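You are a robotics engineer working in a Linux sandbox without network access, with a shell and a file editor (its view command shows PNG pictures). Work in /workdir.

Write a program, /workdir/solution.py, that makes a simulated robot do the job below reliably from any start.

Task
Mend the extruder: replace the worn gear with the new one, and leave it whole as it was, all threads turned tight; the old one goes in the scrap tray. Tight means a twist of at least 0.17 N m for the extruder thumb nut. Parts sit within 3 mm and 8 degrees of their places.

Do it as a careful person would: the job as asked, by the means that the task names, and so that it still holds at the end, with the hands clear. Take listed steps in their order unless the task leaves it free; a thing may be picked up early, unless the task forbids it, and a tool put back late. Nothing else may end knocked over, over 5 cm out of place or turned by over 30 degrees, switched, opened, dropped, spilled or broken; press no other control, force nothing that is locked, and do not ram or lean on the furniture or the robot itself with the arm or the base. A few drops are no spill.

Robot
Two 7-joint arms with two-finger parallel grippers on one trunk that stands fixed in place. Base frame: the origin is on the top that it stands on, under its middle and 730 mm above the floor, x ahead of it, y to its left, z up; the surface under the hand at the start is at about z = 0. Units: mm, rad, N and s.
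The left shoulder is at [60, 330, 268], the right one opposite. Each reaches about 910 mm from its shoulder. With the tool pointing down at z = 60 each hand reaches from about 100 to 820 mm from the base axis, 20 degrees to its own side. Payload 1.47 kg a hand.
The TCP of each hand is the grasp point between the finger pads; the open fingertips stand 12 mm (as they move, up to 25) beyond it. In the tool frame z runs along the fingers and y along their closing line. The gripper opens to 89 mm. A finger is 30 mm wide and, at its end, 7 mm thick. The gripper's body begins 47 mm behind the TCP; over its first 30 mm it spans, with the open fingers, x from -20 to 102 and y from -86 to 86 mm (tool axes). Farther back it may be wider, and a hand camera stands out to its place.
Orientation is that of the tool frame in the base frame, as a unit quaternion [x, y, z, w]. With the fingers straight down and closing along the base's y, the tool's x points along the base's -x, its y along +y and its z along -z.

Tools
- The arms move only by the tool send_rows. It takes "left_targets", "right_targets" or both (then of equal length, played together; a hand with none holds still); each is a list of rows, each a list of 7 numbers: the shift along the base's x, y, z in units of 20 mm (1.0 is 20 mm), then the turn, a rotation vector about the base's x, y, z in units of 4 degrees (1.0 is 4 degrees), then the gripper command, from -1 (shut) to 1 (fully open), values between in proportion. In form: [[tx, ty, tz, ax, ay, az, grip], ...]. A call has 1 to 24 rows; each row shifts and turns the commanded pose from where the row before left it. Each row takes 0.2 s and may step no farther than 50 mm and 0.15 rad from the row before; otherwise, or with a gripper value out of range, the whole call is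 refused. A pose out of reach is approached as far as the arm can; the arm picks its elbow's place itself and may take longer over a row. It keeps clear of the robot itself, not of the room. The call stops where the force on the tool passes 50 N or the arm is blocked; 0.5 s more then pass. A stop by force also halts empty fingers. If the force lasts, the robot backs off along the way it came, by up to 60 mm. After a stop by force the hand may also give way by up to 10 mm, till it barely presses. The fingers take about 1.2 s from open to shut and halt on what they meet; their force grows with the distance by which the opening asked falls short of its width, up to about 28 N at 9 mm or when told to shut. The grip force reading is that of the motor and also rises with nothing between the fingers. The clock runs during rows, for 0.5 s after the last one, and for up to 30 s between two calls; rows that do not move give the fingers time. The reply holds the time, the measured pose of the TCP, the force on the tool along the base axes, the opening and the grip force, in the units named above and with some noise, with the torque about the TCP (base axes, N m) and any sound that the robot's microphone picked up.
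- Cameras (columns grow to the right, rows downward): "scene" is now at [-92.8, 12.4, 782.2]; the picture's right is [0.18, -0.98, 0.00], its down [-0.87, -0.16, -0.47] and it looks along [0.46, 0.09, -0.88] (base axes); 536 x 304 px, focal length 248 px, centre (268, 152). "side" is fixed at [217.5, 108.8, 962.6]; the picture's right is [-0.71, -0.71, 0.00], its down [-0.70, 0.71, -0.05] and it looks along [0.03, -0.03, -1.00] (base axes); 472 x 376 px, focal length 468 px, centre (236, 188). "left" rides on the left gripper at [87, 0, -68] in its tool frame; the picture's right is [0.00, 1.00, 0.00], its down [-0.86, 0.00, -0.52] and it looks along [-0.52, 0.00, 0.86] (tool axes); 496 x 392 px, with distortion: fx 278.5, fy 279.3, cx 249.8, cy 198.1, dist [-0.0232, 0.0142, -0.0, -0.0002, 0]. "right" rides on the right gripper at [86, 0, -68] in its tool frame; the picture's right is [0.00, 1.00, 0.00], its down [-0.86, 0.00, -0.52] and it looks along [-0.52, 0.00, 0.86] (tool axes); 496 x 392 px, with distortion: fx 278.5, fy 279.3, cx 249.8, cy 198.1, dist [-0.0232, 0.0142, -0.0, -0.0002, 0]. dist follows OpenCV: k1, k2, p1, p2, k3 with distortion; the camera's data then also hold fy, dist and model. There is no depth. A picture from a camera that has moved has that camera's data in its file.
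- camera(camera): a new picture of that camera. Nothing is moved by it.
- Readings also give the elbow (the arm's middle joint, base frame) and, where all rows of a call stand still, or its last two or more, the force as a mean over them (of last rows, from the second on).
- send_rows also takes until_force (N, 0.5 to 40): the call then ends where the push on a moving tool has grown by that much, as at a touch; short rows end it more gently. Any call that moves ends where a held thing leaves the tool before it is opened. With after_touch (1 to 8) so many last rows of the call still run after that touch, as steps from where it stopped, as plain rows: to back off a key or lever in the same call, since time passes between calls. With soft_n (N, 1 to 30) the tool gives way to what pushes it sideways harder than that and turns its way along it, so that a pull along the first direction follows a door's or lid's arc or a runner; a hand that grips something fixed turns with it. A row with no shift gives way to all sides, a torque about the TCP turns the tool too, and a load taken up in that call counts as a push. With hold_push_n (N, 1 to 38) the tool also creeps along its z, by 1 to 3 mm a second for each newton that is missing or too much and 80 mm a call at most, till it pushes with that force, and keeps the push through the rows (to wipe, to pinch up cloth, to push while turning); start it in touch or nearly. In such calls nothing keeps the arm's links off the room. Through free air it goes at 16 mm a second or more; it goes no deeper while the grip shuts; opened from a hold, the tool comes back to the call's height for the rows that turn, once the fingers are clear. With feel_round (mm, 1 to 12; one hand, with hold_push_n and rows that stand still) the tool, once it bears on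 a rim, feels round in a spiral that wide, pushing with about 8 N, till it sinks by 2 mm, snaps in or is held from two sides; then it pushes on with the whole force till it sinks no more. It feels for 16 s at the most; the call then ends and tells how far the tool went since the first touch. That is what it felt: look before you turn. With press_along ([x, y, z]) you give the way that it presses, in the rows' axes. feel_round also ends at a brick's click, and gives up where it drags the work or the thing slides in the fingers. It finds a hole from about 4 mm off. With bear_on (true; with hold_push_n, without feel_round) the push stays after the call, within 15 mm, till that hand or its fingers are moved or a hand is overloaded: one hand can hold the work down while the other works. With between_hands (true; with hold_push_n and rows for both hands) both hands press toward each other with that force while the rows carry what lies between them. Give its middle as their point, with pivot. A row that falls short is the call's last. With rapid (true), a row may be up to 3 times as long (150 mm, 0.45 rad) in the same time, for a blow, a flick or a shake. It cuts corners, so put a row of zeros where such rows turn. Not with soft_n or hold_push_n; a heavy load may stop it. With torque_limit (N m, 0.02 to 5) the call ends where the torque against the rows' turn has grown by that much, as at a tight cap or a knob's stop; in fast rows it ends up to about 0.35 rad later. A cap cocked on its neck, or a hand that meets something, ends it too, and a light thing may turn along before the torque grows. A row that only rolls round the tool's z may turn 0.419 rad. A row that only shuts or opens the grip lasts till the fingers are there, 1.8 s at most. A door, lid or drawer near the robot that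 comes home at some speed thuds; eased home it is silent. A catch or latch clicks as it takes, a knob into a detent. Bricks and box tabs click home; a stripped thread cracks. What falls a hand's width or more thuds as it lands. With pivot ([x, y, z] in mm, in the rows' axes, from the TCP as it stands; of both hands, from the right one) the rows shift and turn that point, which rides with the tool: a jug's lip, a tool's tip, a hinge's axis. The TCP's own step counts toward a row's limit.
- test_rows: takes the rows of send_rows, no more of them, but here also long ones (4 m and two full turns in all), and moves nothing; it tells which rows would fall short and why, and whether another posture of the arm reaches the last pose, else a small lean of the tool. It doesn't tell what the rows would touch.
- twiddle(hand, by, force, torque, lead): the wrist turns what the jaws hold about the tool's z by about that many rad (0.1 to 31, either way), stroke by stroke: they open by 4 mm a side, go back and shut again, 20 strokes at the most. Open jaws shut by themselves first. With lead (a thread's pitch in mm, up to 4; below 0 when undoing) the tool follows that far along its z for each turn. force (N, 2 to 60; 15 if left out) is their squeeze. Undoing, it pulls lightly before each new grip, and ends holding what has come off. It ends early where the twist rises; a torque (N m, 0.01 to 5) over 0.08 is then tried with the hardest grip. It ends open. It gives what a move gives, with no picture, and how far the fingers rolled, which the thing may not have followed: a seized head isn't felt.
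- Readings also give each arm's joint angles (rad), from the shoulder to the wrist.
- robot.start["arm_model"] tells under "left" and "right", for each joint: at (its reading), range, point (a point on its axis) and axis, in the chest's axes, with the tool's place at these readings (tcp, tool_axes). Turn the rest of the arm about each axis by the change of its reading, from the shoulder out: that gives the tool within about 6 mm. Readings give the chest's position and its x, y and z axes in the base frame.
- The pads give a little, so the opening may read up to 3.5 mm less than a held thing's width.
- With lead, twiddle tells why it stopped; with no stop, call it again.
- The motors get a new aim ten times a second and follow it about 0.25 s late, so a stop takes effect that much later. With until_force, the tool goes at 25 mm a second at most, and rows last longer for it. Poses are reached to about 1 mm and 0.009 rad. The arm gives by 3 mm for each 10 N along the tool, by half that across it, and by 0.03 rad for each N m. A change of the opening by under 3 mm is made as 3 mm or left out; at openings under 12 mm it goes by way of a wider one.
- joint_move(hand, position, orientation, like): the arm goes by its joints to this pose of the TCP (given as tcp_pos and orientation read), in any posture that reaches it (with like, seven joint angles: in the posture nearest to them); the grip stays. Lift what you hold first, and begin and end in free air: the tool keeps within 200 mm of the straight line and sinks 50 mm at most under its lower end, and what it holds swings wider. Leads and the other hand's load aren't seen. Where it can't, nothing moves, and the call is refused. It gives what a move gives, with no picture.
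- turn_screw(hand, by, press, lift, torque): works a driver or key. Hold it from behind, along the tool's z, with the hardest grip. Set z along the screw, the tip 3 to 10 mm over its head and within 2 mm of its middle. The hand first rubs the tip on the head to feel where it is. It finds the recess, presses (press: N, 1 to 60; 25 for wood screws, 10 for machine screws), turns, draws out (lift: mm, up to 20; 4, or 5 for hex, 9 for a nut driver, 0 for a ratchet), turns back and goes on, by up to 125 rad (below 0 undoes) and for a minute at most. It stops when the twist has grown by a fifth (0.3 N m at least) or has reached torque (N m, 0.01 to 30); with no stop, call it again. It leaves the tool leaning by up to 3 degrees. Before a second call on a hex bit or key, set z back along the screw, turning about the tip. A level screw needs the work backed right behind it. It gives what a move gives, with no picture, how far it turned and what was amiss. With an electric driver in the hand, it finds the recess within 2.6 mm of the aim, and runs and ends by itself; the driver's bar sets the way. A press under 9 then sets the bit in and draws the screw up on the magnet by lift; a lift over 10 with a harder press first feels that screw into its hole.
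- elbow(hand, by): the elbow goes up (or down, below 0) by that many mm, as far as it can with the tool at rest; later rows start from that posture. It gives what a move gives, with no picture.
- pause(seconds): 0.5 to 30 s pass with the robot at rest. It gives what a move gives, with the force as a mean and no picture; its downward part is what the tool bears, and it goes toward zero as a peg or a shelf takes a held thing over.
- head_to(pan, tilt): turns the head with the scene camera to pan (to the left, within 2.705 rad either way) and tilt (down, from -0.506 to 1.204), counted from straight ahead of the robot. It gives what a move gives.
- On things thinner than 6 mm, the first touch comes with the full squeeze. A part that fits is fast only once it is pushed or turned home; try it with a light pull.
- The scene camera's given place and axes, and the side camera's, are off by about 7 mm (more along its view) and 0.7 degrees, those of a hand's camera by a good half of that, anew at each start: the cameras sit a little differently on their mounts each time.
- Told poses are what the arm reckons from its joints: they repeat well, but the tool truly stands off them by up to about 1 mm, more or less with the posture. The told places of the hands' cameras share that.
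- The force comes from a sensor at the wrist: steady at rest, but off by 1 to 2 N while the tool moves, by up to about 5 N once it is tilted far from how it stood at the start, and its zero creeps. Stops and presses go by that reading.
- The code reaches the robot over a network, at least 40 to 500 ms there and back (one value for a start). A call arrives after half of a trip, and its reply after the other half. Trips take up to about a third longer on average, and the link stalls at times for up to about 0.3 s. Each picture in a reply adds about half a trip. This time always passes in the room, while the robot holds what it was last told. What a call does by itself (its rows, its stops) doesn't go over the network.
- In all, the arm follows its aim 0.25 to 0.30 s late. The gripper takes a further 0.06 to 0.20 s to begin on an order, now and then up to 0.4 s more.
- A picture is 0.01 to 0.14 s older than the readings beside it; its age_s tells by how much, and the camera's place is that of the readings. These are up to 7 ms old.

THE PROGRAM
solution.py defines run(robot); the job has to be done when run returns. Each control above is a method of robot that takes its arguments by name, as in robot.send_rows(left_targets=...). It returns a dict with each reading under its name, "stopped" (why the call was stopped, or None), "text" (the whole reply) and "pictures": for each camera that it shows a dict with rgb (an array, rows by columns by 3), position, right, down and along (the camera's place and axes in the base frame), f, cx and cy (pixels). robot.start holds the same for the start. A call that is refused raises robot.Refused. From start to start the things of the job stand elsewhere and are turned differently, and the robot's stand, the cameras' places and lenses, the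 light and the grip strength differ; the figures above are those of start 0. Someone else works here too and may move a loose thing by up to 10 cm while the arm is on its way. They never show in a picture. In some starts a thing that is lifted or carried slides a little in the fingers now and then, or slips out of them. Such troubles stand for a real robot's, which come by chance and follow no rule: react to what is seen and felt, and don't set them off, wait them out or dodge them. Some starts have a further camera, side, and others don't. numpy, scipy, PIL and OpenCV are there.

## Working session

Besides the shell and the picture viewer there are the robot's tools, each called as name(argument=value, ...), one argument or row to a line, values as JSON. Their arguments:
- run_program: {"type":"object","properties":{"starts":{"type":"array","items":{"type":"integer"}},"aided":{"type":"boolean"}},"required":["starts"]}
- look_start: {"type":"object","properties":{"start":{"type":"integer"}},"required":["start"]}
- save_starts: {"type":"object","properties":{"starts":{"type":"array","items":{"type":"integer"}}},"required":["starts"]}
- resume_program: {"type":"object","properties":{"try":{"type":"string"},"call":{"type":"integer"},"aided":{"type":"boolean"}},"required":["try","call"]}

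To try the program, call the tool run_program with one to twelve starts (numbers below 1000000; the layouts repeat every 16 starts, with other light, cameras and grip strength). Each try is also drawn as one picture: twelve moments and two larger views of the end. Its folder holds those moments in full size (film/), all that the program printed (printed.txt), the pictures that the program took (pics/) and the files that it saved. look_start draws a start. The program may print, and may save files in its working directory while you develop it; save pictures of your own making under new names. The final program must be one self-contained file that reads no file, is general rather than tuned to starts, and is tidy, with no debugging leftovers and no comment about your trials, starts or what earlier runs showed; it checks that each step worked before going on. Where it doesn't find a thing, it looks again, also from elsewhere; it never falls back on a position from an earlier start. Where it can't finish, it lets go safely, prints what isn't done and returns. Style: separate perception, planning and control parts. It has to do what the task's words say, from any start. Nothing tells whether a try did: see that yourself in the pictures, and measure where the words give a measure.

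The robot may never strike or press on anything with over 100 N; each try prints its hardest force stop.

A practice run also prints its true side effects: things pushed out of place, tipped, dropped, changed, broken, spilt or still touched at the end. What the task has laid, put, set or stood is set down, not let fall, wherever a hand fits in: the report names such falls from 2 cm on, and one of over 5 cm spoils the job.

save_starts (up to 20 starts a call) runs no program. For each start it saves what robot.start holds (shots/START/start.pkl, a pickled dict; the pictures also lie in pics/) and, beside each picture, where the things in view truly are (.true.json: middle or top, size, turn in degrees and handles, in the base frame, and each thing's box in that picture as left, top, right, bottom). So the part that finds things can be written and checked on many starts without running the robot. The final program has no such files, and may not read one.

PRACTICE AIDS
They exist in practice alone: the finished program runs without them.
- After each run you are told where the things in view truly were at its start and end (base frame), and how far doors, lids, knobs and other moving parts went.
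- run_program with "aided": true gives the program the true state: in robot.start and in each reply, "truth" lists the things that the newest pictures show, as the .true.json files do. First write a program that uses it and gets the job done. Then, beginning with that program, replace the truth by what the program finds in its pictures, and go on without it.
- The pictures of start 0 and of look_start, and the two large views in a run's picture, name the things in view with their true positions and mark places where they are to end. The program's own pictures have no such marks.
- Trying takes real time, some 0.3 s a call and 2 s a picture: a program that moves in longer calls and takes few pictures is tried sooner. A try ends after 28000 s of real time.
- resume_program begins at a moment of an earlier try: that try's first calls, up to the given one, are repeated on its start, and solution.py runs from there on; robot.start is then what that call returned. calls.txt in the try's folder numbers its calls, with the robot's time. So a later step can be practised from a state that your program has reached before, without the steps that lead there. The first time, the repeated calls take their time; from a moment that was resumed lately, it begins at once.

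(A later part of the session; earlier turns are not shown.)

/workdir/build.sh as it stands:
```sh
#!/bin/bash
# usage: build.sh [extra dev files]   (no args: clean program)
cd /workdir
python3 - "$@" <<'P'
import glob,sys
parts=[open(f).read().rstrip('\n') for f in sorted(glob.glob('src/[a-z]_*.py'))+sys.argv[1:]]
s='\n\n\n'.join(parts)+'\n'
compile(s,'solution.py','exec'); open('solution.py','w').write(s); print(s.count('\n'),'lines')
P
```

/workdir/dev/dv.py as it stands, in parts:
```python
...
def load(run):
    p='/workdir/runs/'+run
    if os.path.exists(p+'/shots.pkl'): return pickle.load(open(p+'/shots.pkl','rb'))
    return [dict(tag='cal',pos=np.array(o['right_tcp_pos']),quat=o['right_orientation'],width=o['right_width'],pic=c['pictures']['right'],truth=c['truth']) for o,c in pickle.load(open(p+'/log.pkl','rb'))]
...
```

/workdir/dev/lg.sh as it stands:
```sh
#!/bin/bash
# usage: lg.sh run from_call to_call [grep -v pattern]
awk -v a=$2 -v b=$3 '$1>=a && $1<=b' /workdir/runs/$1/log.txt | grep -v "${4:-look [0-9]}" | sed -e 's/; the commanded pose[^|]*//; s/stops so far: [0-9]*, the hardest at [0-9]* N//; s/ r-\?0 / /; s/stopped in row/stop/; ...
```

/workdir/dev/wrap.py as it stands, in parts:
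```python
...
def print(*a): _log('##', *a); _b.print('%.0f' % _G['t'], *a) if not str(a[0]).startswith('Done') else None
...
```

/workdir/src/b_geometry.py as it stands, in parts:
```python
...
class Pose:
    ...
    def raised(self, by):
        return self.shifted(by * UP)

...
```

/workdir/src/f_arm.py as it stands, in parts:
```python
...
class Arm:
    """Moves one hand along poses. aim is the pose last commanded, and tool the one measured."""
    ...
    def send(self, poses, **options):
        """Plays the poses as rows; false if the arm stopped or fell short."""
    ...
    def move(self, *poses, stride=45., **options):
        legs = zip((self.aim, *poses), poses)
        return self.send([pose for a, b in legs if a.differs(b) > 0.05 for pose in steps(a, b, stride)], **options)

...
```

```bash
cd /workdir; cat > dev/x_hold.py <<'E'
def run(robot):
    np.set_printoptions(suppress=True, precision=1)
    L, R = Arm(robot, 'left'), Arm(robot, 'right')
    class Spy:
        Refused = robot.Refused
        def send_rows(s, **k):
            o = robot.send_rows(**k)
            print(o['time'], 'L' if 'left_targets' in k else 'R', np.array(list(k.values())[0])[:, 2].sum() * 20, np.array(o['left_tcp_pos']), np.array(o['left_wrist_force']), np.array(o['right_tcp_pos']), np.array(o['right_wrist_force']), o['stopped'] or '', 'pop' in o['text'])
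            return o
    L.robot = R.robot = Spy()
    for _ in range(14):
        L.move(L.aim.raised(-1.))
        if L.force[2] > 18: break
    for _ in range(3): L.send([L.aim] * 5)
    for _ in range(10):
        R.move(R.aim.raised(1.5))
        if 'pop' in R.sounds: break
    R.send([R.aim] * 5)
    L.move(L.aim.raised(12.), stride=4.)
E
./build.sh dev/x_hold.py; grep -c "  ? " runs/010_start12/log.txt; W=150 dev/lg.sh 010_start12 224 604 "look [0-9]\|  ? " | cut -c1-150; grep "  ? " runs/010_start12/log.txt | awk '$1>224 && $1<600' | awk 'NR%22==1' | cut -c1-170
```

```text
1666 lines
0
 225 308.5 > r 4 [3 -40.2 -75 ] r-30 = [425.5 -141.9 149.7] y-120 l0.2 q-35 F [0 -0.2 -0.5] T-0.02 w17.9 
 225 308.5 travel r [425.3 -141.9 44.6] y-120 l0 cost 3414 of 36
 226 309.7 > r 3 [0 0 -83.4] = [426 -141.9 66.7] y-120 l0.3 q-30 F [0.1 -0.4 -0.4] T-0.01 w17.9 
 227 312.4 > r 14 [-0.7 0 -34 ] {'until': 3.0} = [425.7 -141.1 47.2] y-120 l0.3 q-28 F [0 0.2 1.7] T-0.03 w17.9 stop 11: touch;
 227 312.4 height 2.6 off [0.4 0.8]
 228 313.6 > r 1 [0 0 0] = [424.9 -142.5 47 ] y-120 l0.3 q-29 F [-0.1 -0.4 -0.2] T-0.02 w30.0 
 229 315.1 > r 4 [0 0 35] = [425.1 -141.9 82.2] y-120 l0.3 q-32 F [0 -0.2 -0.2] T-0.01 w30.0 
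 230 315.1 loose worn gear False 0.15/52 [427.8 -139.5 18.7] y-119.9 t0.0 TRUE [431 -141 19] y-121 t7
 231 316.7 > r 4 [0 0 67.8] = [425.1 -142.4 150.1] y-120 l0.3 q-36 F [0.1 -0.7 0.3] T-0.02 w30.0 
 232 318.3 > r 1 [0 0 0] = [425.1 -142.4 149.6] y-120 l0.3 q-36 F [-0.1 -0.4 -0.2] T-0.02 w88.8 
 234 319.7 > r 3 [24.8 40.6 110 ] = [450.1 -101.5 260.1] y-120 l0.3 q-32 F [0 -0.6 0.2] T-0.01 w88.8 
 234 319.7 travel r [449.8 -101.4 260 ] y-120 l0 cost 40 of 36
 235 319.7 sightings worn gear [[388, -96], [414, -196], [400, -172], [414, -66]]
 237 321.4 > r 4 [-49.8 -70.6 -110 ] = [399.7 -172.8 149.2] y-120 l0.3 q-40 F [-0.1 -0.4 0 ] T-0.02 w88.8 
 237 321.4 travel r [400 -172 150] y-120 l0 cost 0 of 36
 240 325.2 > r 14 [0 0 0] r-180 = [399.8 -172.4 148.9] y60 l0.4 q126 F [-0.2 -0.3 -0.2] T-0.03 w88.8 
 240 325.2 travel r [400 -172 150] y60 l0 cost 40 of 36
 241 325.2 sightings worn gear [[412, -188], [442, -158], [460, -144], [408, -204]]
 241 325.2 sightings worn gear [[414, -196], [440, -166], [442, -148], [400, -172]]
 241 325.2 identify worn gear [400 -172 12] False [427.8 -139.5 18.7] y-119.9 t0.0 TRUE [444 -151 18] y-125 t7
 243 326.7 > r 1 [14 -24 0] = [414.1 -196.4 149.2] y61 l0.3 q123 F [-0.3 -0.3 0 ] T-0.02 w88.8 
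 243 326.7 travel r [414 -196 150] y60 l0 cost 0 of 36
 246 329.4 > r 9 [0 0 0] r180 = [414.4 -196.2 149.6] y-119 l0.3 q-46 F [-0.2 -0.3 -0.1] T-0.02 w88.8 
 246 329.4 travel r [414 -196 150] y-120 l0 cost 0 of 36
 247 329.4 sightings worn gear [[414, -194], [446, -166], [460, -156], [402, -170]]
 247 329.4 sightings worn gear [[444, -158], [412, -188], [408, -204], [390, -244]]
 247 329.4 identify worn gear [414 -196 12] False [427.8 -139.5 18.7] y-119.9 t0.0 TRUE [446 -154 17] y-127 t7
 249 331.7 > r 5 [-26 100 0] r-30 = [387.7 -95.5 149.9] y-150 l0.3 q-1 F [0.1 -0.1 -0.1] T-0.02 w88.8 
 249 331.7 travel r [388 -96 150] y-150 l0 cost 0 of 36
 252 333.6 > r 5 [0 0 0] r-90 = [387.8 -96.5 149.2] y-240 l0.1 q86 F [-0.1 -0.4 0.1] T-0.01 w88.8 
 252 333.6 travel r [388 -96 150] y-240 l0 cost 47 of 36
 253 333.6 sightings worn gear [[396, -88], [454, -86], [430, -84], [414, -88]]
 253 333.6 sightings worn gear [[394, -96], [414, -68], [438, -82], [412, -94]]
 253 333.6 identify worn gear [388 -96 12] False [427.8 -139.5 18.7] y-119.9 t0.0 TRUE [446 -154 17] y-127 t7
 255 335.5 > r 3 [26 30 0] r30 = [414.2 -65.8 149.6] y-210 l0.2 q67 F [-0.2 -0.3 0 ] T-0.02 w88.8 
 255 335.5 travel r [414 -66 150] y-210 l0 cost 0 of 36
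 258 339.2 > r 14 [0 0 0] r180 = [414.7 -66.8 150 ] y-29 l0.2 q-114 F [0.1 -0.3 0.2] T-0.01 w88.8 
 258 339.2 travel r [414 -66 150] y-30 l0 cost 0 of 36
 259 339.2 sightings worn gear [[456, -92], [412, -70], [484, -92], [406, -98]]
 259 339.2 sightings worn gear [[392, -92], [454, -86], [410, -90], [438, -82]]
 259 339.2 identify worn gear [414 -66 12] False [427.8 -139.5 18.7] y-119.9 t0.0 TRUE [446 -154 17] y-127 t7
 261 343.8 > r 16 [-8.2 -111.6 110 ] r-270 = [406.1 -178.5 259.2] y60 l0.3 q121 F [-0.1 -0.5 -0.1] T-0.01 w88.8 
 261 343.8 travel r [405.8 -177.6 260 ] y60 l0 cost 40 of 36
 262 343.8 sightings worn gear [[412, -190], [264, 250], [404, -86], [318, 50]]
 264 346.3 > r 8 [-87.8 227.6 -110 ] r30 = [317.5 50.2 149.4] y-270 l0.4 q122 F [-0.1 -0.4 -0.1] T-0.02 w88.8 
 264 346.3 travel r [318 50 150] y90 l0 cost 0 of 36
 267 349.1 > r 9 [0 0 0] r180 = [318.5 49.6 150.1] y-89 l0.2 q-41 F [0 -0.4 -0.1] T-0.02 w88.8 
 267 349.1 travel r [318 50 150] y-90 l0 cost 0 of 36
 268 349.1 sightings worn gear [[272, 74]]
 268 349.1 sightings worn gear [[318, 52], [282, 52], [300, 52], [264, 52]]
 268 349.1 identify worn gear [318 50 12] False [427.8 -139.5 18.7] y-119.9 t0.0 TRUE [446 -154 17] y-127 t7
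 270 351.0 > r 5 [-54 200 0] = [264.1 250 149.3] y-90 l0.3 q-36 F [0 -0.5 -0.2] T-0.01 w88.8 
 270 351.0 travel r [264 250 150] y-90 l0 cost 0 of 36
 273 353.9 > r 9 [0 0 0] r-180 = [263.5 250.3 149.6] y-270 l0.1 q133 F [-0.3 -0.4 -0.5] T-0.02 w88.8 
 273 353.9 travel r [264 250 150] y90 l0 cost 0 of 36
 274 353.9 sightings worn gear [[342, 266], [234, 266], [326, 270], [286, 266]]
 274 353.9 sightings worn gear [[244, 200]]
 274 353.9 identify worn gear [264 250 12] False [427.8 -139.5 18.7] y-119.9 t0.0 
 275 353.9 sightings worn gear [[320, 344], [428, 286], [432, 306], [278, 302]]
 276 353.9 ? right hand would fall short: row 2, 3, 4, 5, 6 (row 2: the arm is stretched; short by 8.0 mm and 0.0 rad; no clear posture reaches the la
 277 353.9 ? right hand would fall short: row 4, 5, 6 (row 4: the arm is stretched; short by 8.0 mm and 0.0 rad; no clear posture reaches the last pos
 278 353.9 ? right hand would fall short: row 4, 5, 6 (row 4: the arm is stretched; short by 7.0 mm and 0.0 rad; no clear posture reaches the last pos
 279 353.9 ? right hand would fall short: row 2, 3, 4, 5, 6 (row 2: the arm is stretched; short by 102.0 mm and 0.0 rad; no clear posture reaches the 
 280 353.9 ? right hand would fall short: row 4, 5, 6 (row 4: the arm is stretched; short by 102.0 mm and 0.0 rad; no clear posture reaches the last p
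 281 353.9 ? right hand would fall short: row 4, 5, 6 (row 4: the arm is stretched; short by 70.0 mm and 0.0 rad; no clear posture reaches the last po
 282 353.9 ? right hand would fall short: row 2, 3, 4, 5, 6 (row 2: the arm is stretched; short by 8.0 mm and 0.0 rad; no clear posture reaches the la
 283 353.9 ? right hand would fall short: row 4, 5, 6 (row 4: the arm is stretched; short by 8.0 mm and 0.0 rad; no clear posture reaches the last pos
 284 353.9 ? right hand would fall short: row 4, 5, 6 (row 4: the arm is stretched; short by 7.0 mm and 0.0 rad; no clear posture reaches the last pos
 285 353.9 ? right hand would fall short: row 2, 3, 4, 5, 6 (row 2: the arm is stretched; short by 102.0 mm and 0.0 rad; no clear posture reaches the 
 286 353.9 ? right hand would fall short: row 4, 5, 6 (row 4: the arm is stretched; short by 102.0 mm and 0.0 rad; no clear posture reaches the last p
 287 353.9 ? right hand would fall short: row 4, 5, 6 (row 4: the arm is stretched; short by 70.0 mm and 0.0 rad; no clear posture reaches the last po
 288 353.9 ? right hand would fall short: row 2, 3, 4, 5, 6 (row 2: the arm is stretched; short by 8.0 mm and 0.0 rad; no clear posture reaches the la
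 289 353.9 ? right hand would fall short: row 4, 5, 6 (row 4: the arm is stretched; short by 8.0 mm and 0.0 rad; no clear posture reaches the last pos
 290 353.9 ? right hand would fall short: row 4, 5, 6 (row 4: the arm is stretched; short by 7.0 mm and 0.0 rad; no clear posture reaches the last pos
 291 353.9 ? right hand would fall short: row 2, 3, 4, 5, 6 (row 2: the arm is stretched; short by 102.0 mm and 0.0 rad; no clear posture reaches the 
 292 353.9 ? right hand would fall short: row 4, 5, 6 (row 4: the arm is stretched; short by 102.0 mm and 0.0 rad; no clear posture reaches the last p
 293 353.9 ? right hand would fall short: row 4, 5, 6 (row 4: the arm is stretched; short by 70.0 mm and 0.0 rad; no clear posture reaches the last po
 294 353.9 ? right hand would fall short: row 2, 3, 4, 5, 6 (row 2: the arm is stretched; short by 8.0 mm and 0.0 rad; no clear posture reaches the la
 295 353.9 ? right hand would fall short: row 4, 5, 6 (row 4: the arm is stretched; short by 8.0 mm and 0.0 rad; no clear posture reaches the last pos
 296 353.9 ? right hand would fall short: row 4, 5, 6 (row 4: the arm is stretched; short by 6.0 mm and 0.0 rad; no clear posture reaches the last pos
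 297 353.9 ? right hand would fall short: row 2, 3, 4, 5, 6 (row 2: the arm is stretched; short by 102.0 mm and 0.0 rad; no clear posture reaches the 
 298 353.9 ? right hand would fall short: row 4, 5, 6 (row 4: the arm is stretched; short by 101.0 mm and 0.0 rad; no clear posture reaches the last p
 299 353.9 ? right hand would fall short: row 4, 5, 6 (row 4: the arm is stretched; short by 70.0 mm and 0.0 rad; no clear posture reaches the last po
 300 353.9 ? right hand would fall short: row 2, 3, 4, 5, 6, 7 (row 2: the arm is stretched; short by 8.0 mm and 0.0 rad; no clear posture reaches the
 301 353.9 ? right hand would fall short: row 5, 6, 7 (row 5: the arm is stretched; short by 8.0 mm and 0.0 rad; no clear posture reaches the last pos
 302 353.9 ? right hand would fall short: row 5, 6, 7 (row 5: the arm is stretched; short by 6.0 mm and 0.0 rad; no clear posture reaches the last pos
 303 353.9 ? right hand would fall short: row 2, 3, 4, 5, 6, 7 (row 2: the arm is stretched; short by 102.0 mm and 0.0 rad; no clear posture reaches t
 304 353.9 ? right hand would fall short: row 5, 6, 7 (row 5: the arm is stretched; short by 101.0 mm and 0.0 rad; no clear posture reaches the last p
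 305 353.9 ? right hand would fall short: row 5, 6, 7 (row 5: the arm is stretched; short by 70.0 mm and 0.0 rad; no clear posture reaches the last po
 306 353.9 ? right hand would fall short: row 2, 3, 4, 5, 6, 7 (row 2: the arm is stretched; short by 8.0 mm and 0.0 rad; no clear posture reaches the
 307 353.9 ? right hand would fall short: row 5, 6, 7 (row 5: the arm is stretched; short by 8.0 mm and 0.0 rad; no clear posture reaches the last pos
 308 353.9 ? right hand would fall short: row 5, 6, 7 (row 5: the arm is stretched; short by 6.0 mm and 0.0 rad; no clear posture reaches the last pos
 309 353.9 ? right hand would fall short: row 2, 3, 4, 5, 6, 7 (row 2: the arm is stretched; short by 102.0 mm and 0.0 rad; no clear posture reaches t
 310 353.9 ? right hand would fall short: row 5, 6, 7 (row 5: the arm is stretched; short by 101.0 mm and 0.0 rad; no clear posture reaches the last p
 311 353.9 ? right hand would fall short: row 5, 6, 7 (row 5: the arm is stretched; short by 69.0 mm and 0.0 rad; no clear posture reaches the last po
 312 353.9 ? right hand would fall short: row 2, 3, 4, 5, 6, 7 (row 2: the arm is stretched; short by 8.0 mm and 0.0 rad; no clear posture reaches the
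 313 353.9 ? right hand would fall short: row 5, 6, 7 (row 5: the arm is stretched; short by 7.0 mm and 0.0 rad; no clear posture reaches the last pos
 314 353.9 ? right hand would fall short: row 5, 6, 7 (row 5: the arm is stretched; short by 6.0 mm and 0.0 rad; no clear posture reaches the last pos
 315 353.9 ? right hand would fall short: row 2, 3, 4, 5, 6, 7 (row 2: the arm is stretched; short by 102.0 mm and 0.0 rad; no clear posture reaches t
 316 353.9 ? right hand would fall short: row 5, 6, 7 (row 5: the arm is stretched; short by 100.0 mm and 0.0 rad; no clear posture reaches the last p
 317 353.9 ? right hand would fall short: row 5, 6, 7 (row 5: the arm is stretched; short by 69.0 mm and 0.0 rad; no clear posture reaches the last po
 318 353.9 ? right hand would fall short: row 2, 3, 4, 5, 6, 7, 8 (row 2: the arm is stretched; short by 8.0 mm and 0.0 rad; no clear posture reaches 
 319 353.9 ? right hand would fall short: row 6, 7, 8 (row 6: the arm is stretched; short by 7.0 mm and 0.0 rad; no clear posture reaches the last pos
 320 353.9 ? right hand would fall short: row 6, 7, 8 (row 6: the arm is stretched; short by 7.0 mm and 0.0 rad; no clear posture reaches the last pos
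 321 353.9 ? right hand would fall short: row 2, 3, 4, 5, 6, 7, 8 (row 2: the arm is stretched; short by 102.0 mm and 0.0 rad; no clear posture reache
 322 353.9 ? right hand would fall short: row 6, 7, 8 (row 6: the arm is stretched; short by 100.0 mm and 0.0 rad; no clear posture reaches the last p
 323 353.9 ? right hand would fall short: row 6, 7, 8 (row 6: the arm is stretched; short by 69.0 mm and 0.0 rad; no clear posture reaches the last po
 324 353.9 ? right hand would fall short: row 2, 3, 4, 5, 6, 7, 8 (row 2: the arm is stretched; short by 8.0 mm and 0.0 rad; no clear posture reaches 
 325 353.9 ? right hand would fall short: row 6, 7, 8 (row 6: the arm is stretched; short by 7.0 mm and 0.0 rad; no clear posture reaches the last pos
 326 353.9 ? right hand would fall short: row 6, 7, 8 (row 6: the arm is stretched; short by 6.0 mm and 0.0 rad; no clear posture reaches the last pos
 327 353.9 ? right hand would fall short: row 2, 3, 4, 5, 6, 7, 8 (row 2: the arm is stretched; short by 102.0 mm and 0.0 rad; no clear posture reache
 328 353.9 ? right hand would fall short: row 6, 7, 8 (row 6: the arm is stretched; short by 95.0 mm and 0.017 rad; no clear posture reaches the last 
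 329 353.9 ? right hand would fall short: row 6, 7, 8 (row 6: the arm is stretched; short by 69.0 mm and 0.0 rad; no clear posture reaches the last po
 330 353.9 ? right hand would fall short: row 2, 3, 4, 5, 6 (row 2: the arm is stretched; short by 8.0 mm and 0.0 rad; no clear posture reaches the la
 331 353.9 ? right hand would fall short: row 4, 5, 6 (row 4: the arm is stretched; short by 8.0 mm and 0.0 rad; no clear posture reaches the last pos
 332 353.9 ? right hand would fall short: row 4, 5, 6 (row 4: the arm is stretched; short by 7.0 mm and 0.0 rad; no clear posture reaches the last pos
 333 353.9 ? right hand would fall short: row 2, 3, 4, 5, 6 (row 2: the arm is stretched; short by 102.0 mm and 0.0 rad; no clear posture reaches the 
 334 353.9 ? right hand would fall short: row 4, 5, 6 (row 4: joint 7 at its end (1 is at the shoulder); short by 99.0 mm and 0.0 rad; no clear postur
 335 353.9 ? right hand would fall short: row 4, 5, 6 (row 4: the arm is stretched; short by 70.0 mm and 0.0 rad; no clear posture reaches the last po
 336 353.9 ? right hand would fall short: row 2, 3, 4, 5, 6, 7, 8 (row 2: the arm is stretched; short by 8.0 mm and 0.0 rad; no clear posture reaches 
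 337 353.9 ? right hand would fall short: row 6, 7, 8 (row 6: the arm is stretched; short by 7.0 mm and 0.0 rad; no clear posture reaches the last pos
 338 353.9 ? right hand would fall short: row 6, 7, 8 (row 6: the arm is stretched; short by 6.0 mm and 0.0 rad; no clear posture reaches the last pos
 339 353.9 ? right hand would fall short: row 2, 3, 4, 5, 6, 7, 8 (row 2: the arm is stretched; short by 102.0 mm and 0.0 rad; no clear posture reache
 340 353.9 ? right hand would fall short: row 6, 7, 8 (row 6: the arm is stretched; short by 99.0 mm and 0.0 rad; no clear posture reaches the last po
 341 353.9 ? right hand would fall short: row 6, 7, 8 (row 6: the arm is stretched; short by 69.0 mm and 0.0 rad; no clear posture reaches the last po
 342 353.9 ? right hand would fall short: row 2, 3, 4, 5, 6 (row 2: the arm is stretched; short by 7.0 mm and 0.0 rad; no clear posture reaches the la
< truncated lines 129-282 >
...t po
 498 370.0 ? right hand would fall short: row 1, 2, 3, 4, 5, 6, 7, 8 (row 1: the arm is stretched; short by 115.0 mm and 0.0 rad; no clear posture rea
 499 370.0 ? right hand would fall short: row 1, 2, 3, 4, 5, 6, 7, 8 (row 1: the arm is stretched; short by 115.0 mm and 0.0 rad; no clear posture rea
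 500 370.0 ? right hand would fall short: row 1, 2, 6, 7, 8 (row 1: the arm is stretched; short by 115.0 mm and 0.0 rad; no clear posture reaches the 
 501 370.0 ? right hand would fall short: row 2, 3, 4, 5, 6, 7 (row 2: the arm is stretched; short by 140.0 mm and 0.0 rad; no clear posture reaches t
 502 370.0 ? right hand would fall short: row 5, 6, 7 (row 5: joint 3 at its end (1 is at the shoulder); short by 140.0 mm and 0.0 rad; no clear postu
 503 370.0 ? right hand would fall short: row 5, 6, 7 (row 5: the arm is stretched; short by 115.0 mm and 0.0 rad; no clear posture reaches the last p
 504 370.0 ? right hand would fall short: row 1, 2, 3, 4, 5, 6, 7 (row 1: the arm is stretched; short by 115.0 mm and 0.0 rad; no clear posture reache
 505 370.0 ? right hand would fall short: row 1, 2, 3, 4, 5, 6, 7 (row 1: the arm is stretched; short by 115.0 mm and 0.0 rad; no clear posture reache
 506 370.0 ? right hand would fall short: row 1, 2, 5, 6, 7 (row 1: the arm is stretched; short by 115.0 mm and 0.0 rad; no clear posture reaches the 
 507 370.0 ? right hand would fall short: row 2, 3, 4, 5, 6, 7, 8 (row 2: the arm is stretched; short by 140.0 mm and 0.0 rad; no clear posture reache
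 508 370.0 ? right hand would fall short: row 6, 7, 8 (row 6: joint 3 at its end (1 is at the shoulder); short by 140.0 mm and 0.0 rad; no clear postu
 509 370.0 ? right hand would fall short: row 6, 7, 8 (row 6: the arm is stretched; short by 116.0 mm and 0.0 rad; no clear posture reaches the last p
 510 370.0 ? right hand would fall short: row 1, 2, 3, 4, 5, 6, 7, 8 (row 1: the arm is stretched; short by 115.0 mm and 0.0 rad; no clear posture rea
 511 370.0 ? right hand would fall short: row 1, 2, 3, 4, 5, 6, 7, 8 (row 1: the arm is stretched; short by 115.0 mm and 0.0 rad; no clear posture rea
 512 370.0 ? right hand would fall short: row 1, 2, 6, 7, 8 (row 1: the arm is stretched; short by 115.0 mm and 0.0 rad; no clear posture reaches the 
 513 370.0 ? right hand would fall short: row 2, 3, 4, 5, 6 (row 2: joint 7 at its end (1 is at the shoulder); short by 30.0 mm and 0.0 rad; no clear 
 514 370.0 ? right hand would fall short: row 4, 5, 6 (row 4: joint 3 at its end (1 is at the shoulder); short by 29.0 mm and 0.0 rad; no clear postur
 515 370.0 ? right hand would fall short: row 4, 5, 6 (row 4: the arm is stretched; short by 7.0 mm and 0.0 rad; no clear posture reaches the last pos
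 516 370.0 ? right hand would fall short: row 1, 2, 3, 4, 5, 6 (row 1: the arm is stretched; short by 115.0 mm and 0.0 rad; no clear posture reaches t
 517 370.0 ? right hand would fall short: row 1, 2, 3, 4, 5, 6 (row 1: the arm is stretched; short by 115.0 mm and 0.0 rad; no clear posture reaches t
 518 370.0 ? right hand would fall short: row 1, 2, 4, 5, 6 (row 1: the arm is stretched; short by 115.0 mm and 0.0 rad; no clear posture reaches the 
 519 370.0 ? right hand would fall short: row 2, 3, 4, 5, 6 (row 2: the arm is stretched; short by 18.0 mm and 0.0 rad; no clear posture reaches the l
 520 370.0 ? right hand would fall short: row 4, 5, 6 (row 4: joint 3 at its end (1 is at the shoulder); short by 18.0 mm and 0.0 rad; no clear postur
 521 370.0 ? right hand would fall short: row 4, 5, 6 (row 4: the arm is stretched; short by 12.0 mm and 0.0 rad; no clear posture reaches the last po
 522 370.0 ? right hand would fall short: row 1, 2, 3, 4, 5, 6 (row 1: the arm is stretched; short by 115.0 mm and 0.0 rad; no clear posture reaches t
 523 370.0 ? right hand would fall short: row 1, 2, 3, 4, 5, 6 (row 1: the arm is stretched; short by 115.0 mm and 0.0 rad; no clear posture reaches t
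 524 370.0 ? right hand would fall short: row 1, 2, 4, 5, 6 (row 1: the arm is stretched; short by 115.0 mm and 0.0 rad; no clear posture reaches the 
 525 370.0 ? right hand would fall short: row 2, 3, 4, 5, 6, 7, 8, 9 (row 2: the arm is stretched; short by 18.0 mm and 0.0 rad; no clear posture reac
 526 370.0 ? right hand would fall short: row 7, 8, 9 (row 7: joint 3 at its end (1 is at the shoulder); short by 18.0 mm and 0.0 rad; no clear postur
 527 370.0 ? right hand would fall short: row 7, 8, 9 (row 7: the arm is stretched; short by 11.0 mm and 0.0 rad; no clear posture reaches the last po
 528 370.0 ? right hand would fall short: row 1, 2, 3, 4, 5, 6, 7, 8, 9 (row 1: the arm is stretched; short by 115.0 mm and 0.0 rad; no clear posture 
 529 370.0 ? right hand would fall short: row 1, 2, 3, 4, 5, 6, 7, 8, 9 (row 1: the arm is stretched; short by 115.0 mm and 0.0 rad; no clear posture 
 530 370.0 ? right hand would fall short: row 1, 2, 7, 8, 9 (row 1: the arm is stretched; short by 115.0 mm and 0.0 rad; no clear posture reaches the 
 531 370.0 ? right hand would fall short: row 2, 3, 4, 5, 6, 7 (row 2: the arm is stretched; short by 137.0 mm and 0.0 rad; no clear posture reaches t
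 532 370.0 ? right hand would fall short: row 5, 6, 7 (row 5: joint 3 at its end (1 is at the shoulder); short by 138.0 mm and 0.0 rad; no clear postu
 533 370.0 ? right hand would fall short: row 5, 6, 7 (row 5: the arm is stretched; short by 94.0 mm and 0.0 rad; no clear posture reaches the last po
 534 370.0 ? right hand would fall short: row 1, 2, 3, 4, 5, 6, 7 (row 1: the arm is stretched; short by 115.0 mm and 0.0 rad; no clear posture reache
 535 370.0 ? right hand would fall short: row 1, 2, 3, 4, 5, 6, 7 (row 1: the arm is stretched; short by 115.0 mm and 0.0 rad; no clear posture reache
 536 370.0 ? right hand would fall short: row 1, 2, 5, 6, 7 (row 1: the arm is stretched; short by 115.0 mm and 0.0 rad; no clear posture reaches the 
 537 370.0 ? right hand would fall short: row 2, 3, 4, 5, 6, 7, 8 (row 2: the arm is stretched; short by 137.0 mm and 0.0 rad; no clear posture reache
 538 370.0 ? right hand would fall short: row 6, 7, 8 (row 6: joint 3 at its end (1 is at the shoulder); short by 137.0 mm and 0.0 rad; no clear postu
 539 370.0 ? right hand would fall short: row 6, 7, 8 (row 6: the arm is stretched; short by 93.0 mm and 0.0 rad; no clear posture reaches the last po
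 540 370.0 ? right hand would fall short: row 1, 2, 3, 4, 5, 6, 7, 8 (row 1: the arm is stretched; short by 115.0 mm and 0.0 rad; no clear posture rea
 541 370.0 ? right hand would fall short: row 1, 2, 3, 4, 5, 6, 7, 8 (row 1: the arm is stretched; short by 115.0 mm and 0.0 rad; no clear posture rea
 542 370.0 ? right hand would fall short: row 1, 2, 6, 7, 8 (row 1: the arm is stretched; short by 115.0 mm and 0.0 rad; no clear posture reaches the 
 543 370.0 ? right hand would fall short: row 2, 3, 6 (row 2: the arm is stretched; short by 10.0 mm and 0.0 rad; no clear posture reaches the last po
 544 370.0 ? right hand would fall short: row 4, 5, 6 (row 4: joint 3 at its end (1 is at the shoulder); short by 8.0 mm and 0.0 rad; no clear posture
 545 370.0 ? right hand would fall short: row 4, 5, 6 (row 4: the arm is stretched; short by 5.0 mm and 0.0 rad; no clear posture reaches the last pos
 546 370.0 ? right hand would fall short: row 1, 2, 3, 4, 5 (row 1: the arm is stretched; short by 115.0 mm and 0.0 rad; no clear posture reaches the 
 547 370.0 ? right hand would fall short: row 1, 2, 3, 4, 5 (row 1: the arm is stretched; short by 115.0 mm and 0.0 rad; no clear posture reaches the 
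 548 370.0 ? right hand would fall short: row 1, 2, 4, 5, 6 (row 1: the arm is stretched; short by 115.0 mm and 0.0 rad; no clear posture reaches the 
 549 370.0 ? right hand would fall short: row 2, 3, 4, 5, 6, 7, 8, 9 (row 2: joint 7 at its end (1 is at the shoulder); short by 20.0 mm and 0.0 rad; 
 550 370.0 ? right hand would fall short: row 7 (row 7: joint 3 at its end (1 is at the shoulder); short by 20.0 mm and 0.0 rad; no clear posture reac
 551 370.0 ? right hand would fall short: row 7, 8, 9 (row 7: the arm is stretched; short by 5.0 mm and 0.0 rad; no clear posture reaches the last pos
 552 370.0 ? right hand would fall short: row 1, 2, 3, 4, 5, 6, 7, 8, 9 (row 1: the arm is stretched; short by 115.0 mm and 0.0 rad; no clear posture 
 553 370.0 ? right hand would fall short: row 1, 2, 3, 4, 5, 6, 7, 8, 9 (row 1: the arm is stretched; short by 115.0 mm and 0.0 rad; no clear posture 
 554 370.0 ? right hand would fall short: row 1, 2, 7, 8, 9 (row 1: the arm is stretched; short by 115.0 mm and 0.0 rad; no clear posture reaches the 
 555 370.0 ? right hand would fall short: row 2, 3, 4, 5, 6 (row 2: the arm is stretched; short by 133.0 mm and 0.0 rad; no clear posture reaches the 
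 556 370.0 ? right hand would fall short: row 4, 5, 6 (row 4: joint 3 at its end (1 is at the shoulder); short by 133.0 mm and 0.0 rad; no clear postu
 557 370.0 ? right hand would fall short: row 4, 5, 6 (row 4: the arm is stretched; short by 65.0 mm and 0.0 rad; no clear posture reaches the last po
 558 370.0 ? right hand would fall short: row 1, 2, 3, 4, 5, 6 (row 1: the arm is stretched; short by 115.0 mm and 0.0 rad; no clear posture reaches t
 559 370.0 ? right hand would fall short: row 1, 2, 3, 4, 5, 6 (row 1: the arm is stretched; short by 115.0 mm and 0.0 rad; no clear posture reaches t
 560 370.0 ? right hand would fall short: row 1, 2, 4, 5, 6 (row 1: the arm is stretched; short by 115.0 mm and 0.0 rad; no clear posture reaches the 
 561 370.0 ? right hand would fall short: row 2, 3, 4, 5, 6, 7, 8 (row 2: the arm is stretched; short by 133.0 mm and 0.0 rad; no clear posture reache
 562 370.0 ? right hand would fall short: row 6, 7, 8 (row 6: joint 3 at its end (1 is at the shoulder); short by 133.0 mm and 0.0 rad; no clear postu
 563 370.0 ? right hand would fall short: row 6, 7, 8 (row 6: the arm is stretched; short by 66.0 mm and 0.0 rad; no clear posture reaches the last po
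 564 370.0 ? right hand would fall short: row 1, 2, 3, 4, 5, 6, 7, 8 (row 1: the arm is stretched; short by 115.0 mm and 0.0 rad; no clear posture rea
 565 370.0 ? right hand would fall short: row 1, 2, 3, 4, 5, 6, 7, 8 (row 1: the arm is stretched; short by 115.0 mm and 0.0 rad; no clear posture rea
 566 370.0 ? right hand would fall short: row 1, 2, 6, 7, 8 (row 1: the arm is stretched; short by 115.0 mm and 0.0 rad; no clear posture reaches the 
 567 370.0 ? right hand would fall short: row 2, 3, 4, 5, 6 (row 2: joint 7 at its end (1 is at the shoulder); short by 28.0 mm and 0.0 rad; no clear 
 568 370.0 ? right hand would fall short: row 4, 5, 6 (row 4: joint 7 at its end (1 is at the shoulder); short by 29.0 mm and 0.0 rad; no clear postur
 569 370.0 ? right hand would fall short: row 4, 5, 6 (row 4: the arm is stretched; short by 7.0 mm and 0.0 rad; no clear posture reaches the last pos
 570 370.0 ? right hand would fall short: row 1, 2, 3, 4, 5, 6 (row 1: the arm is stretched; short by 115.0 mm and 0.0 rad; no clear posture reaches t
 571 370.0 ? right hand would fall short: row 1, 2, 3, 4, 5, 6 (row 1: the arm is stretched; short by 115.0 mm and 0.0 rad; no clear posture reaches t
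 572 370.0 ? right hand would fall short: row 1, 2, 4, 5 (row 1: the arm is stretched; short by 115.0 mm and 0.0 rad; no clear posture reaches the las
 573 370.0 ? right hand would fall short: row 2, 3, 4, 5, 6 (row 2: the arm is stretched; short by 129.0 mm and 0.0 rad; no clear posture reaches the 
 574 370.0 ? right hand would fall short: row 4, 5, 6 (row 4: joint 3 at its end (1 is at the shoulder); short by 118.0 mm and 0.0 rad; no clear postu
 575 370.0 ? right hand would fall short: row 4, 5, 6 (row 4: the arm is stretched; short by 34.0 mm and 0.0 rad; no clear posture reaches the last po
 576 370.0 ? right hand would fall short: row 1, 2, 3, 4, 5, 6 (row 1: the arm is stretched; short by 115.0 mm and 0.0 rad; no clear posture reaches t
 577 370.0 ? right hand would fall short: row 1, 2, 3, 4, 5, 6 (row 1: the arm is stretched; short by 115.0 mm and 0.0 rad; no clear posture reaches t
 578 370.0 ? right hand would fall short: row 1, 2, 4, 5, 6 (row 1: the arm is stretched; short by 115.0 mm and 0.0 rad; no clear posture reaches the 
 579 370.0 ? right hand would fall short: row 2, 3, 4, 5, 6 (row 2: the arm is stretched; short by 9.0 mm and 0.0 rad; no clear posture reaches the la
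 581 393.3 > r 17 [-6.3 6.3 0 ] r330 = [411.8 274.9 203.4] y30 l0.3 q-151 F [-0.1 -0.6 -0.8] T-0.02 w88.8 
 582 394.1 > r 1 [1.3 2.5 1.6] = [411.9 275 203.9] y30 l0.3 q-151 F [0 -0.6 -0.2] T-0.02 w88.8 right hand out of reach, approached as far as the arm c
 582 394.1 ## Setback: the right hand was stopped on its way (out of reach).
 583 395.0 > r 1 [0 0 0] = [411.9 275 203.9] y30 l0.3 q-151 F [-0.2 -0.7 -0.3] T-0.03 w88.8 
 585 398.6 > r 12 [-22.2 -392.5 56.1] r-60 = [389.7 -118 259.9] y-30 l0.1 q-108 F [0 -0.5 -0.2] T-0.02 w88.8 
 585 398.6 travel r [389.7 -117.5 260 ] y-30 l0 cost 40 of 36
 586 398.6 sightings worn gear [[410, -196], [404, -94], [340, -416], [388, -302]]
 588 400.1 > r 3 [14.3 23.5 -110 ] = [403.6 -94.2 150 ] y-30 l0.1 q-112 F [-0.1 -0.4 -0.4] T-0.03 w88.8 
 588 400.1 travel r [404 -94 150] y-30 l0 cost 0 of 36
 591 403.4 > r 12 [0 0 0] r-180 = [404 -94.1 149.4] y-210 l0.4 q68 F [-0.1 -0.6 0 ] T-0.04 w88.8 
 591 403.4 travel r [404 -94 150] y-210 l0 cost 0 of 36
 592 403.4 sightings worn gear [[394, -90], [446, -160], [454, -86], [436, -86]]
 592 403.4 sightings worn gear [[456, -90], [406, -96], [410, -70], [436, -92]]
 592 403.4 identify worn gear [404 -94 12] False [427.8 -139.5 18.7] y-119.9 t0.0 TRUE [446 -154 17] y-127 t7
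 594 406.8 > r 7 [6 -102 0] r-30 = [409.6 -194.7 149.8] y-240 l0.2 q92 F [0 -0.6 -0.2] T-0.03 w88.8 
 594 406.8 travel r [410 -196 150] y-240 l0 cost 0 of 36
 597 410.1 > r 8 [0 0 0] r180 = [409.6 -195.8 150.1] y-60 l0.1 q-68 F [0 -0.8 -0.3] T-0.03 w88.8 
 597 410.1 travel r [410 -196 150] y-60 l0 cost 0 of 36
 598 410.1 sightings worn gear [[444, -166], [412, -196], [462, -158], [444, -148]]
 598 410.1 sightings worn gear [[446, -158], [414, -190], [414, -208], [374, -242]]
 598 410.1 identify worn gear [410 -196 12] True [449.7 -149.1 6.5] y135.0 t90.0 TRUE [446 -154 17] y-127 t7
 598 410.1 ## Done: put the worn gear in the scrap tray.
 598 410.1 * grasp new gear loose rise 0.00 TRUE [203 1 10] y116 t0
 599 412.2 > r 1 [0 0 0] = [409.6 -195.7 150 ] y-60 l0.1 q-68 F [0 -0.6 -0.2] T-0.03 w30.0 
 601 414.7 > r 7 [-205.2 196.5 0 ] = [204.2 1.1 150 ] y-60 l0.1 q-36 F [0.1 -0.6 -0.3] T-0.02 w30.0 
 601 414.7 travel r [204.8 0.5 34.5] y-60 l0 cost 0 of 120
 602 414.7 loose new gear True 1.00/82 [204.5 0.6 8.2] y0.0 t0.0 TRUE [203 1 10] y116 t0
 603 416.5 > r 5 [0.3 -0.5 -87.5] = [205.2 -0.5 62.7] y-60 l0.0 q-48 F [0 -0.6 -0.2] T-0.02 w30.0 
 604 416.5 loose new gear False 0.00/86 [204.5 0.6 8.2] y0.0 t0.0 TRUE [203 58 10] y117 t0
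 604 416.5 ## Setback: the new gear was not where it had been.
```

resume_program(
  try="010_start2",
  call=60,
)

```text
start 2: the program ran to its end; ended at 89 s after 18 calls; force stops 0; side effects: none; picture: runs/011_start2/film.png
truly, at the start (base frame, mm): extruder motor middle [279.0, 127.0, 50.0], turned -90.0 degrees; new gear middle [342.0, 3.0, 8.0], turned -2.0 degrees; extruder cover middle [279.0, 127.0, 84.0], turned -90.0 degrees; extruder thumb nut middle [279.0, 163.0, 94.0], turned -90.0 degrees; extruder thumb nut middle [279.0, 91.0, 94.0], turned -90.0 degrees; shaft spinner middle [279.0, 127.0, 98.0], turned -90.0 degrees; scrap top [307.0, -117.0, 13.0], turned -165.0 degrees; scrap tray middle [307.0, -117.0, 20.0], turned -165.0 degrees; spares kit board middle [318.0, -123.0, 9.0], turned -90.0 degrees; extruder leaflet middle [579.0, 127.0, 133.0], turned -90.0 degrees; fixings kit board middle [298.0, 378.0, 10.0], turned -90.0 degrees; orange cloth middle [299.0, 609.0, 13.0], its own corners [[205.0, 715.0, 1.0], [213.0, 515.0, 1.0], [399.0, 520.0, 1.0], [372.0, 700.0, 8.0]], 40% lying open; red parts tray middle [827.0, 502.0, 143.0], turned -135.0 degrees; teal t-shirt middle [317.0, -378.0, 42.0], its own corners (two of the hem, then the upper outer ends) [[222.0, -388.0, 2.0], [338.0, -365.0, 1.0], [222.0, -452.0, 10.0], [240.0, -314.0, 3.0]], the middle of its top edge [401.0, -430.0, 10.0], 11% lying open; hex key middle [820.0, 622.0, 133.0], turned -135.0 degrees
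truly, at the end (base frame, mm): extruder motor middle [278.0, 129.0, 50.0], turned -93.0 degrees; new gear middle [342.0, 3.0, 8.0], turned -2.0 degrees; extruder cover middle [278.0, 129.0, 84.0], turned -93.0 degrees; extruder thumb nut middle [280.0, 165.0, 94.0], turned -93.0 degrees; extruder thumb nut middle [276.0, 93.0, 94.0], turned -93.0 degrees; shaft spinner middle [278.0, 129.0, 98.0], turned -89.0 degrees; scrap top [307.0, -117.0, 13.0], turned -165.0 degrees; fixings kit board middle [298.0, 378.0, 10.0], turned -90.0 degrees; scrap tray middle [307.0, -117.0, 20.0], turned -165.0 degrees; spares kit board middle [318.0, -123.0, 9.0], turned -90.0 degrees; extruder leaflet middle [579.0, 127.0, 133.0], turned -90.0 degrees; orange cloth middle [299.0, 609.0, 13.0], its own corners [[205.0, 715.0, 1.0], [213.0, 515.0, 1.0], [399.0, 520.0, 1.0], [372.0, 700.0, 8.0]], 40% lying open
70.1 L -1.0 [275.9 185.2  34.5] [-2.   0.8  8.1] [277.  127.1 119.2] [-1.1 -0.7 -0.4]  False
71.0 L -1.0 [275.9 185.3  34.5] [-4.2  1.7 16.3] [277.  127.1 119.2] [-0.5 -0.5 -0.3]  False
71.8 L -1.0 [276.  185.3  34.4] [-6.8  3.3 24.8] [277.  127.1 119.2] [-0.2 -0.2 -0.3]  False
73.4 L 0.0 [276.  185.3  34.4] [-6.8  3.3 24.3] [277.  127.1 119.2] [-0.2 -0.3 -0.4]  False
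75.1 L 0.0 [276.  185.3  34.4] [-6.7  3.1 24.1] [277.  127.1 119.2] [-0.3  0.  -0.2]  False
76.7 L 0.0 [276.  185.3  34.4] [-6.7  3.3 24.1] [277.  127.1 119.2] [-0.3 -0.2 -0.2]  False
78.2 R 1.5 [276.  185.3  34.4] [-6.6  3.3 24.1] [276.9 127.3 120.8] [ 0.1 -0.5 -0.1]  False
79.0 R 1.5 [276.  185.3  34.4] [-6.5  3.1 24. ] [276.9 127.5 122.1] [-0.1 -0.5 -0.2]  False
79.9 R 1.5 [276.1 185.3  34.4] [-6.4  3.3 23.9] [276.9 127.5 123.3] [-0.1 -0.1 -0.3]  False
80.7 R 1.5 [276.1 185.3  34.4] [-6.6  3.5 24.3] [276.8 127.3 125.8] [-0.2 -0.1 -0.5]  False
81.6 R 1.5 [276.1 185.3  34.4] [-6.6  3.3 24. ] [277.  127.3 126.7] [-0.5 -0.5 -0.5]  False
82.4 R 1.5 [276.1 185.3  34.4] [-6.5  3.1 24.1] [276.8 127.2 128. ] [-0.4 -0.3 -0.3]  False
83.2 R 1.5 [276.1 185.3  34.4] [-6.8  3.2 24. ] [277.1 127.5 129.4] [-0.1 -0.2 -0.6]  False
84.1 R 1.5 [276.1 185.3  34.4] [-6.5  3.1 23.8] [276.7 127.4 131.4] [-0.1  0.1 -0.4]  False
84.9 R 1.5 [276.1 185.3  34.4] [-6.3  3.2 23.6] [277.  127.7 132.4] [-0.2 -0.1 -0.6]  False
85.8 R 1.5 [276.1 185.3  34.4] [-6.4  3.1 23.7] [276.9 127.7 134.7] [-0.1 -0.4 -0.2]  False
87.4 R 0.0 [276.1 185.3  34.4] [-6.4  3.  23.5] [276.9 127.6 134.5] [-0.3 -0.2 -0.3]  False
88.8 L 12.0 [277.  185.5  43.6] [ 0.2  0.4 -0.7] [276.9 127.6 134.4] [-0.4 -0.5 -0.4]  False
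```

```bash
cd /workdir; sed -i 's/awk -v a=$2 -v b=$3 .$1>=a && $1<=b./awk -v a=$2 -v b=$3 '"'"'$1>=a \&\& $1<=b \&\& $3!="?" \&\& $3!="look"'"'"'/' dev/lg.sh; cat dev/lg.sh | tail -1 | cut -c1-120; awk '$3=="look" && $1>=219 && $1<=250 {printf "%s:%s ",$1,$4}' runs/010_start12/log.txt; echo; python3 - <<'E'
import json,glob
for n in range(16):
    T={}
    for f in sorted(glob.glob(f'/workdir/shots/{n}/pics/*.true.json')):
        d=json.load(open(f)); d=d if isinstance(d,list) else d.get('things',d)
        for t in d: T[t['name']]=t
    g=lambda k:[(t.get('centre'),round(t['yaw']),t.get('tilt')) for nm,t in T.items() if nm==k]
    print(n,g('scrap tray'),g('spares kit board'),g('new gear'))
E
```

```text
awk -v a=$2 -v b=$3 '$1>=a && $1<=b && $3!="?" && $3!="look"' /workdir/runs/$1/log.txt | grep -v "${4:-look [0-9]}" | se
219:32 223:33 230:34 235:35 238:36 241:37 244:38 247:39 250:40 
0 [([402.0, -144.0, 20.0], -68, 0)] [([318.0, -123.0, 9.0], -90, 0)] [([335.0, -52.0, 19.0], 71, 0)]
1 [([310.0, -119.0, 20.0], -26, 0)] [([318.0, -123.0, 9.0], -90, 0)] [([401.0, -57.0, 19.0], 178, 0)]
2 [([307.0, -117.0, 20.0], -165, 0)] [([318.0, -123.0, 9.0], -90, 0)] [([342.0, 3.0, 8.0], -2, 90)]
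3 [([302.0, -105.0, 20.0], 7, 0)] [([326.0, -119.0, 9.0], -94, 0)] [([393.0, -148.0, 19.0], -163, 0)]
4 [([264.0, -81.0, 20.0], 48, 0)] [([318.0, -123.0, 9.0], -90, 0)] [([372.0, -1.0, 10.0], 25, 0)]
5 [([396.0, -113.0, 20.0], -39, 0)] [([318.0, -123.0, 9.0], -90, 0)] [([228.0, 11.0, 8.0], -166, 90)]
6 [([313.0, -82.0, 20.0], -48, 0)] [([318.0, -123.0, 9.0], -90, 0)] [([244.0, -21.0, 19.0], 26, 0)]
7 [([384.0, -104.0, 20.0], 116, 0)] [([318.0, -123.0, 9.0], -90, 0)] [([253.0, 4.0, 8.0], -175, 90)]
8 [([323.0, -163.0, 20.0], -90, 0)] [([318.0, -123.0, 9.0], -90, 0)] [([311.0, -34.0, 19.0], 35, 0)]
9 [([295.0, -117.0, 20.0], -47, 0)] [([318.0, -123.0, 9.0], -90, 0)] [([311.0, -40.0, 19.0], -47, 0)]
10 [([266.0, -78.0, 20.0], 58, 0)] [([318.0, -123.0, 9.0], -90, 0)] [([388.0, -57.0, 19.0], -54, 0)]
11 [([265.0, -74.0, 20.0], 159, 0)] [([318.0, -123.0, 9.0], -90, 0)] [([431.0, -110.0, 10.0], -52, 0)]
12 [([422.0, -125.0, 17.0], 101, 8)] [([318.0, -123.0, 9.0], -90, 0)] [([203.0, 1.0, 10.0], 116, 0)]
13 [([397.0, -146.0, 20.0], 101, 0)] [([318.0, -123.0, 9.0], -90, 0)] [([337.0, 4.0, 10.0], -24, 0)]
14 [([342.0, -109.0, 20.0], 57, 0)] [([318.0, -123.0, 9.0], -90, 0)] [([200.0, -38.0, 10.0], -44, 0)]
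15 [([337.0, -142.0, 20.0], 38, 0)] [([318.0, -123.0, 9.0], -90, 0)] [([401.0, -71.0, 19.0], 75, 0)]
```

```bash
cd /workdir; python3 dev/vw.py 3 1.1 - 010_start12:33,34,35,36,37,38; W=150 dev/lg.sh 010_start12 220 224; W=150 dev/lg.sh 010_start0 231 245
```

```text
 220 304.0 > r 5 [0 0 50.7] = [280.6 125.3 151.1] y-89 l0.0 q-19 F [0 -0.1 -0.3] T-0.02 w17.9 
 222 306.4 > r 8 [142.3 -227.4 75 ] r-1 = [422.7 -102.5 225.8] y-90 l0.2 q-61 F [-0.1 -0.3 -0.4] T-0.02 w17.9 
 222 306.4 travel r [422.4 -101.8 225 ] y-90 l0 cost 25 of 36
 223 306.4 tray True 0.64/176 [424.2 -125.8 15.8] y102.2 t0.4 TRUE [422 -125 17] y101 t8
 223 306.4 * set_down worn gear held rise 0.00 TRUE [423 -101 199] y-87 t0
 231 309.9 > r 5 [0 0 53.3] = [269 134.9 149.9] y-92 l0.3 q-21 F [0.9 0.2 -1.4] T0.00 w18.1 
 233 312.3 > r 8 [132.1 -277.2 20 ] r2 = [400.7 -143.4 169.9] y-90 l0.2 q-60 F [1.1 0.3 -0.9] T0.01 w18.1 
 233 312.3 travel r [401.7 -142.2 170 ] y-90 l0 cost 0 of 36
 234 312.3 tray True 0.91/176 [403.5 -144 16.9] y112.0 t0.7 TRUE [402 -144 20] y-68 t0
 234 312.3 * set_down worn gear held rise 0.00 TRUE [401 -144 144] y-91 t0
 236 314.2 > r 3 [7.7 -17 -20 ] r30 = [408.7 -159.6 150 ] y-60 l0.1 q-92 F [0.6 0.1 -0.5] T0.00 w18.1 
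 236 314.2 travel r [409.4 -159.1 45.8] y-60 l0 cost 1799 of 36
 237 315.4 > r 3 [0 0 -82.2] = [408.7 -159.4 67.6] y-60 l0.1 q-95 F [0.7 0 -0.7] T0.00 w18.1 
 238 317.9 > r 14 [0.7 0.3 -34 ] {'until': 3.0} = [409.1 -159.3 48.6] y-60 l0.1 q-96 F [0.5 0.4 -0.1] T0.00 w18.1 stop 10: touch;
 238 317.9 height 2.8 off [-0.3 -0.2]
 239 319.0 > r 1 [0 0 0] = [409.1 -159.3 48.6] y-60 l0.1 q-96 F [0.6 0.2 -0.6] T0.00 w30.0 
 240 320.4 > r 4 [0 0 35] = [408.8 -159.3 83.7] y-60 l0.1 q-94 F [0.6 0.2 -0.9] T0.00 w30.0 
 241 320.4 loose worn gear False 0.10/52 [408.8 -158 19.8] y-59.9 t0.0 TRUE [425 -155 19] y-54 t8
 242 321.9 > r 4 [0 0 66.4] = [408.8 -159.4 150.4] y-60 l0.1 q-92 F [0.6 0.1 -1 ] T0.00 w30.0 
 243 323.5 > r 1 [0 0 0] = [409.2 -159.3 150.4] y-60 l0.1 q-92 F [0.4 0.2 -1 ] T0.00 w88.4 
 245 324.8 > r 3 [-23 39.1 110 ] = [385.3 -120.7 260.2] y-60 l0.1 q-86 F [0.6 0.5 -0.9] T-0.01 w88.4 
 245 324.8 travel r [386.8 -119.9 260 ] y-60 l0 cost 40 of 36
```

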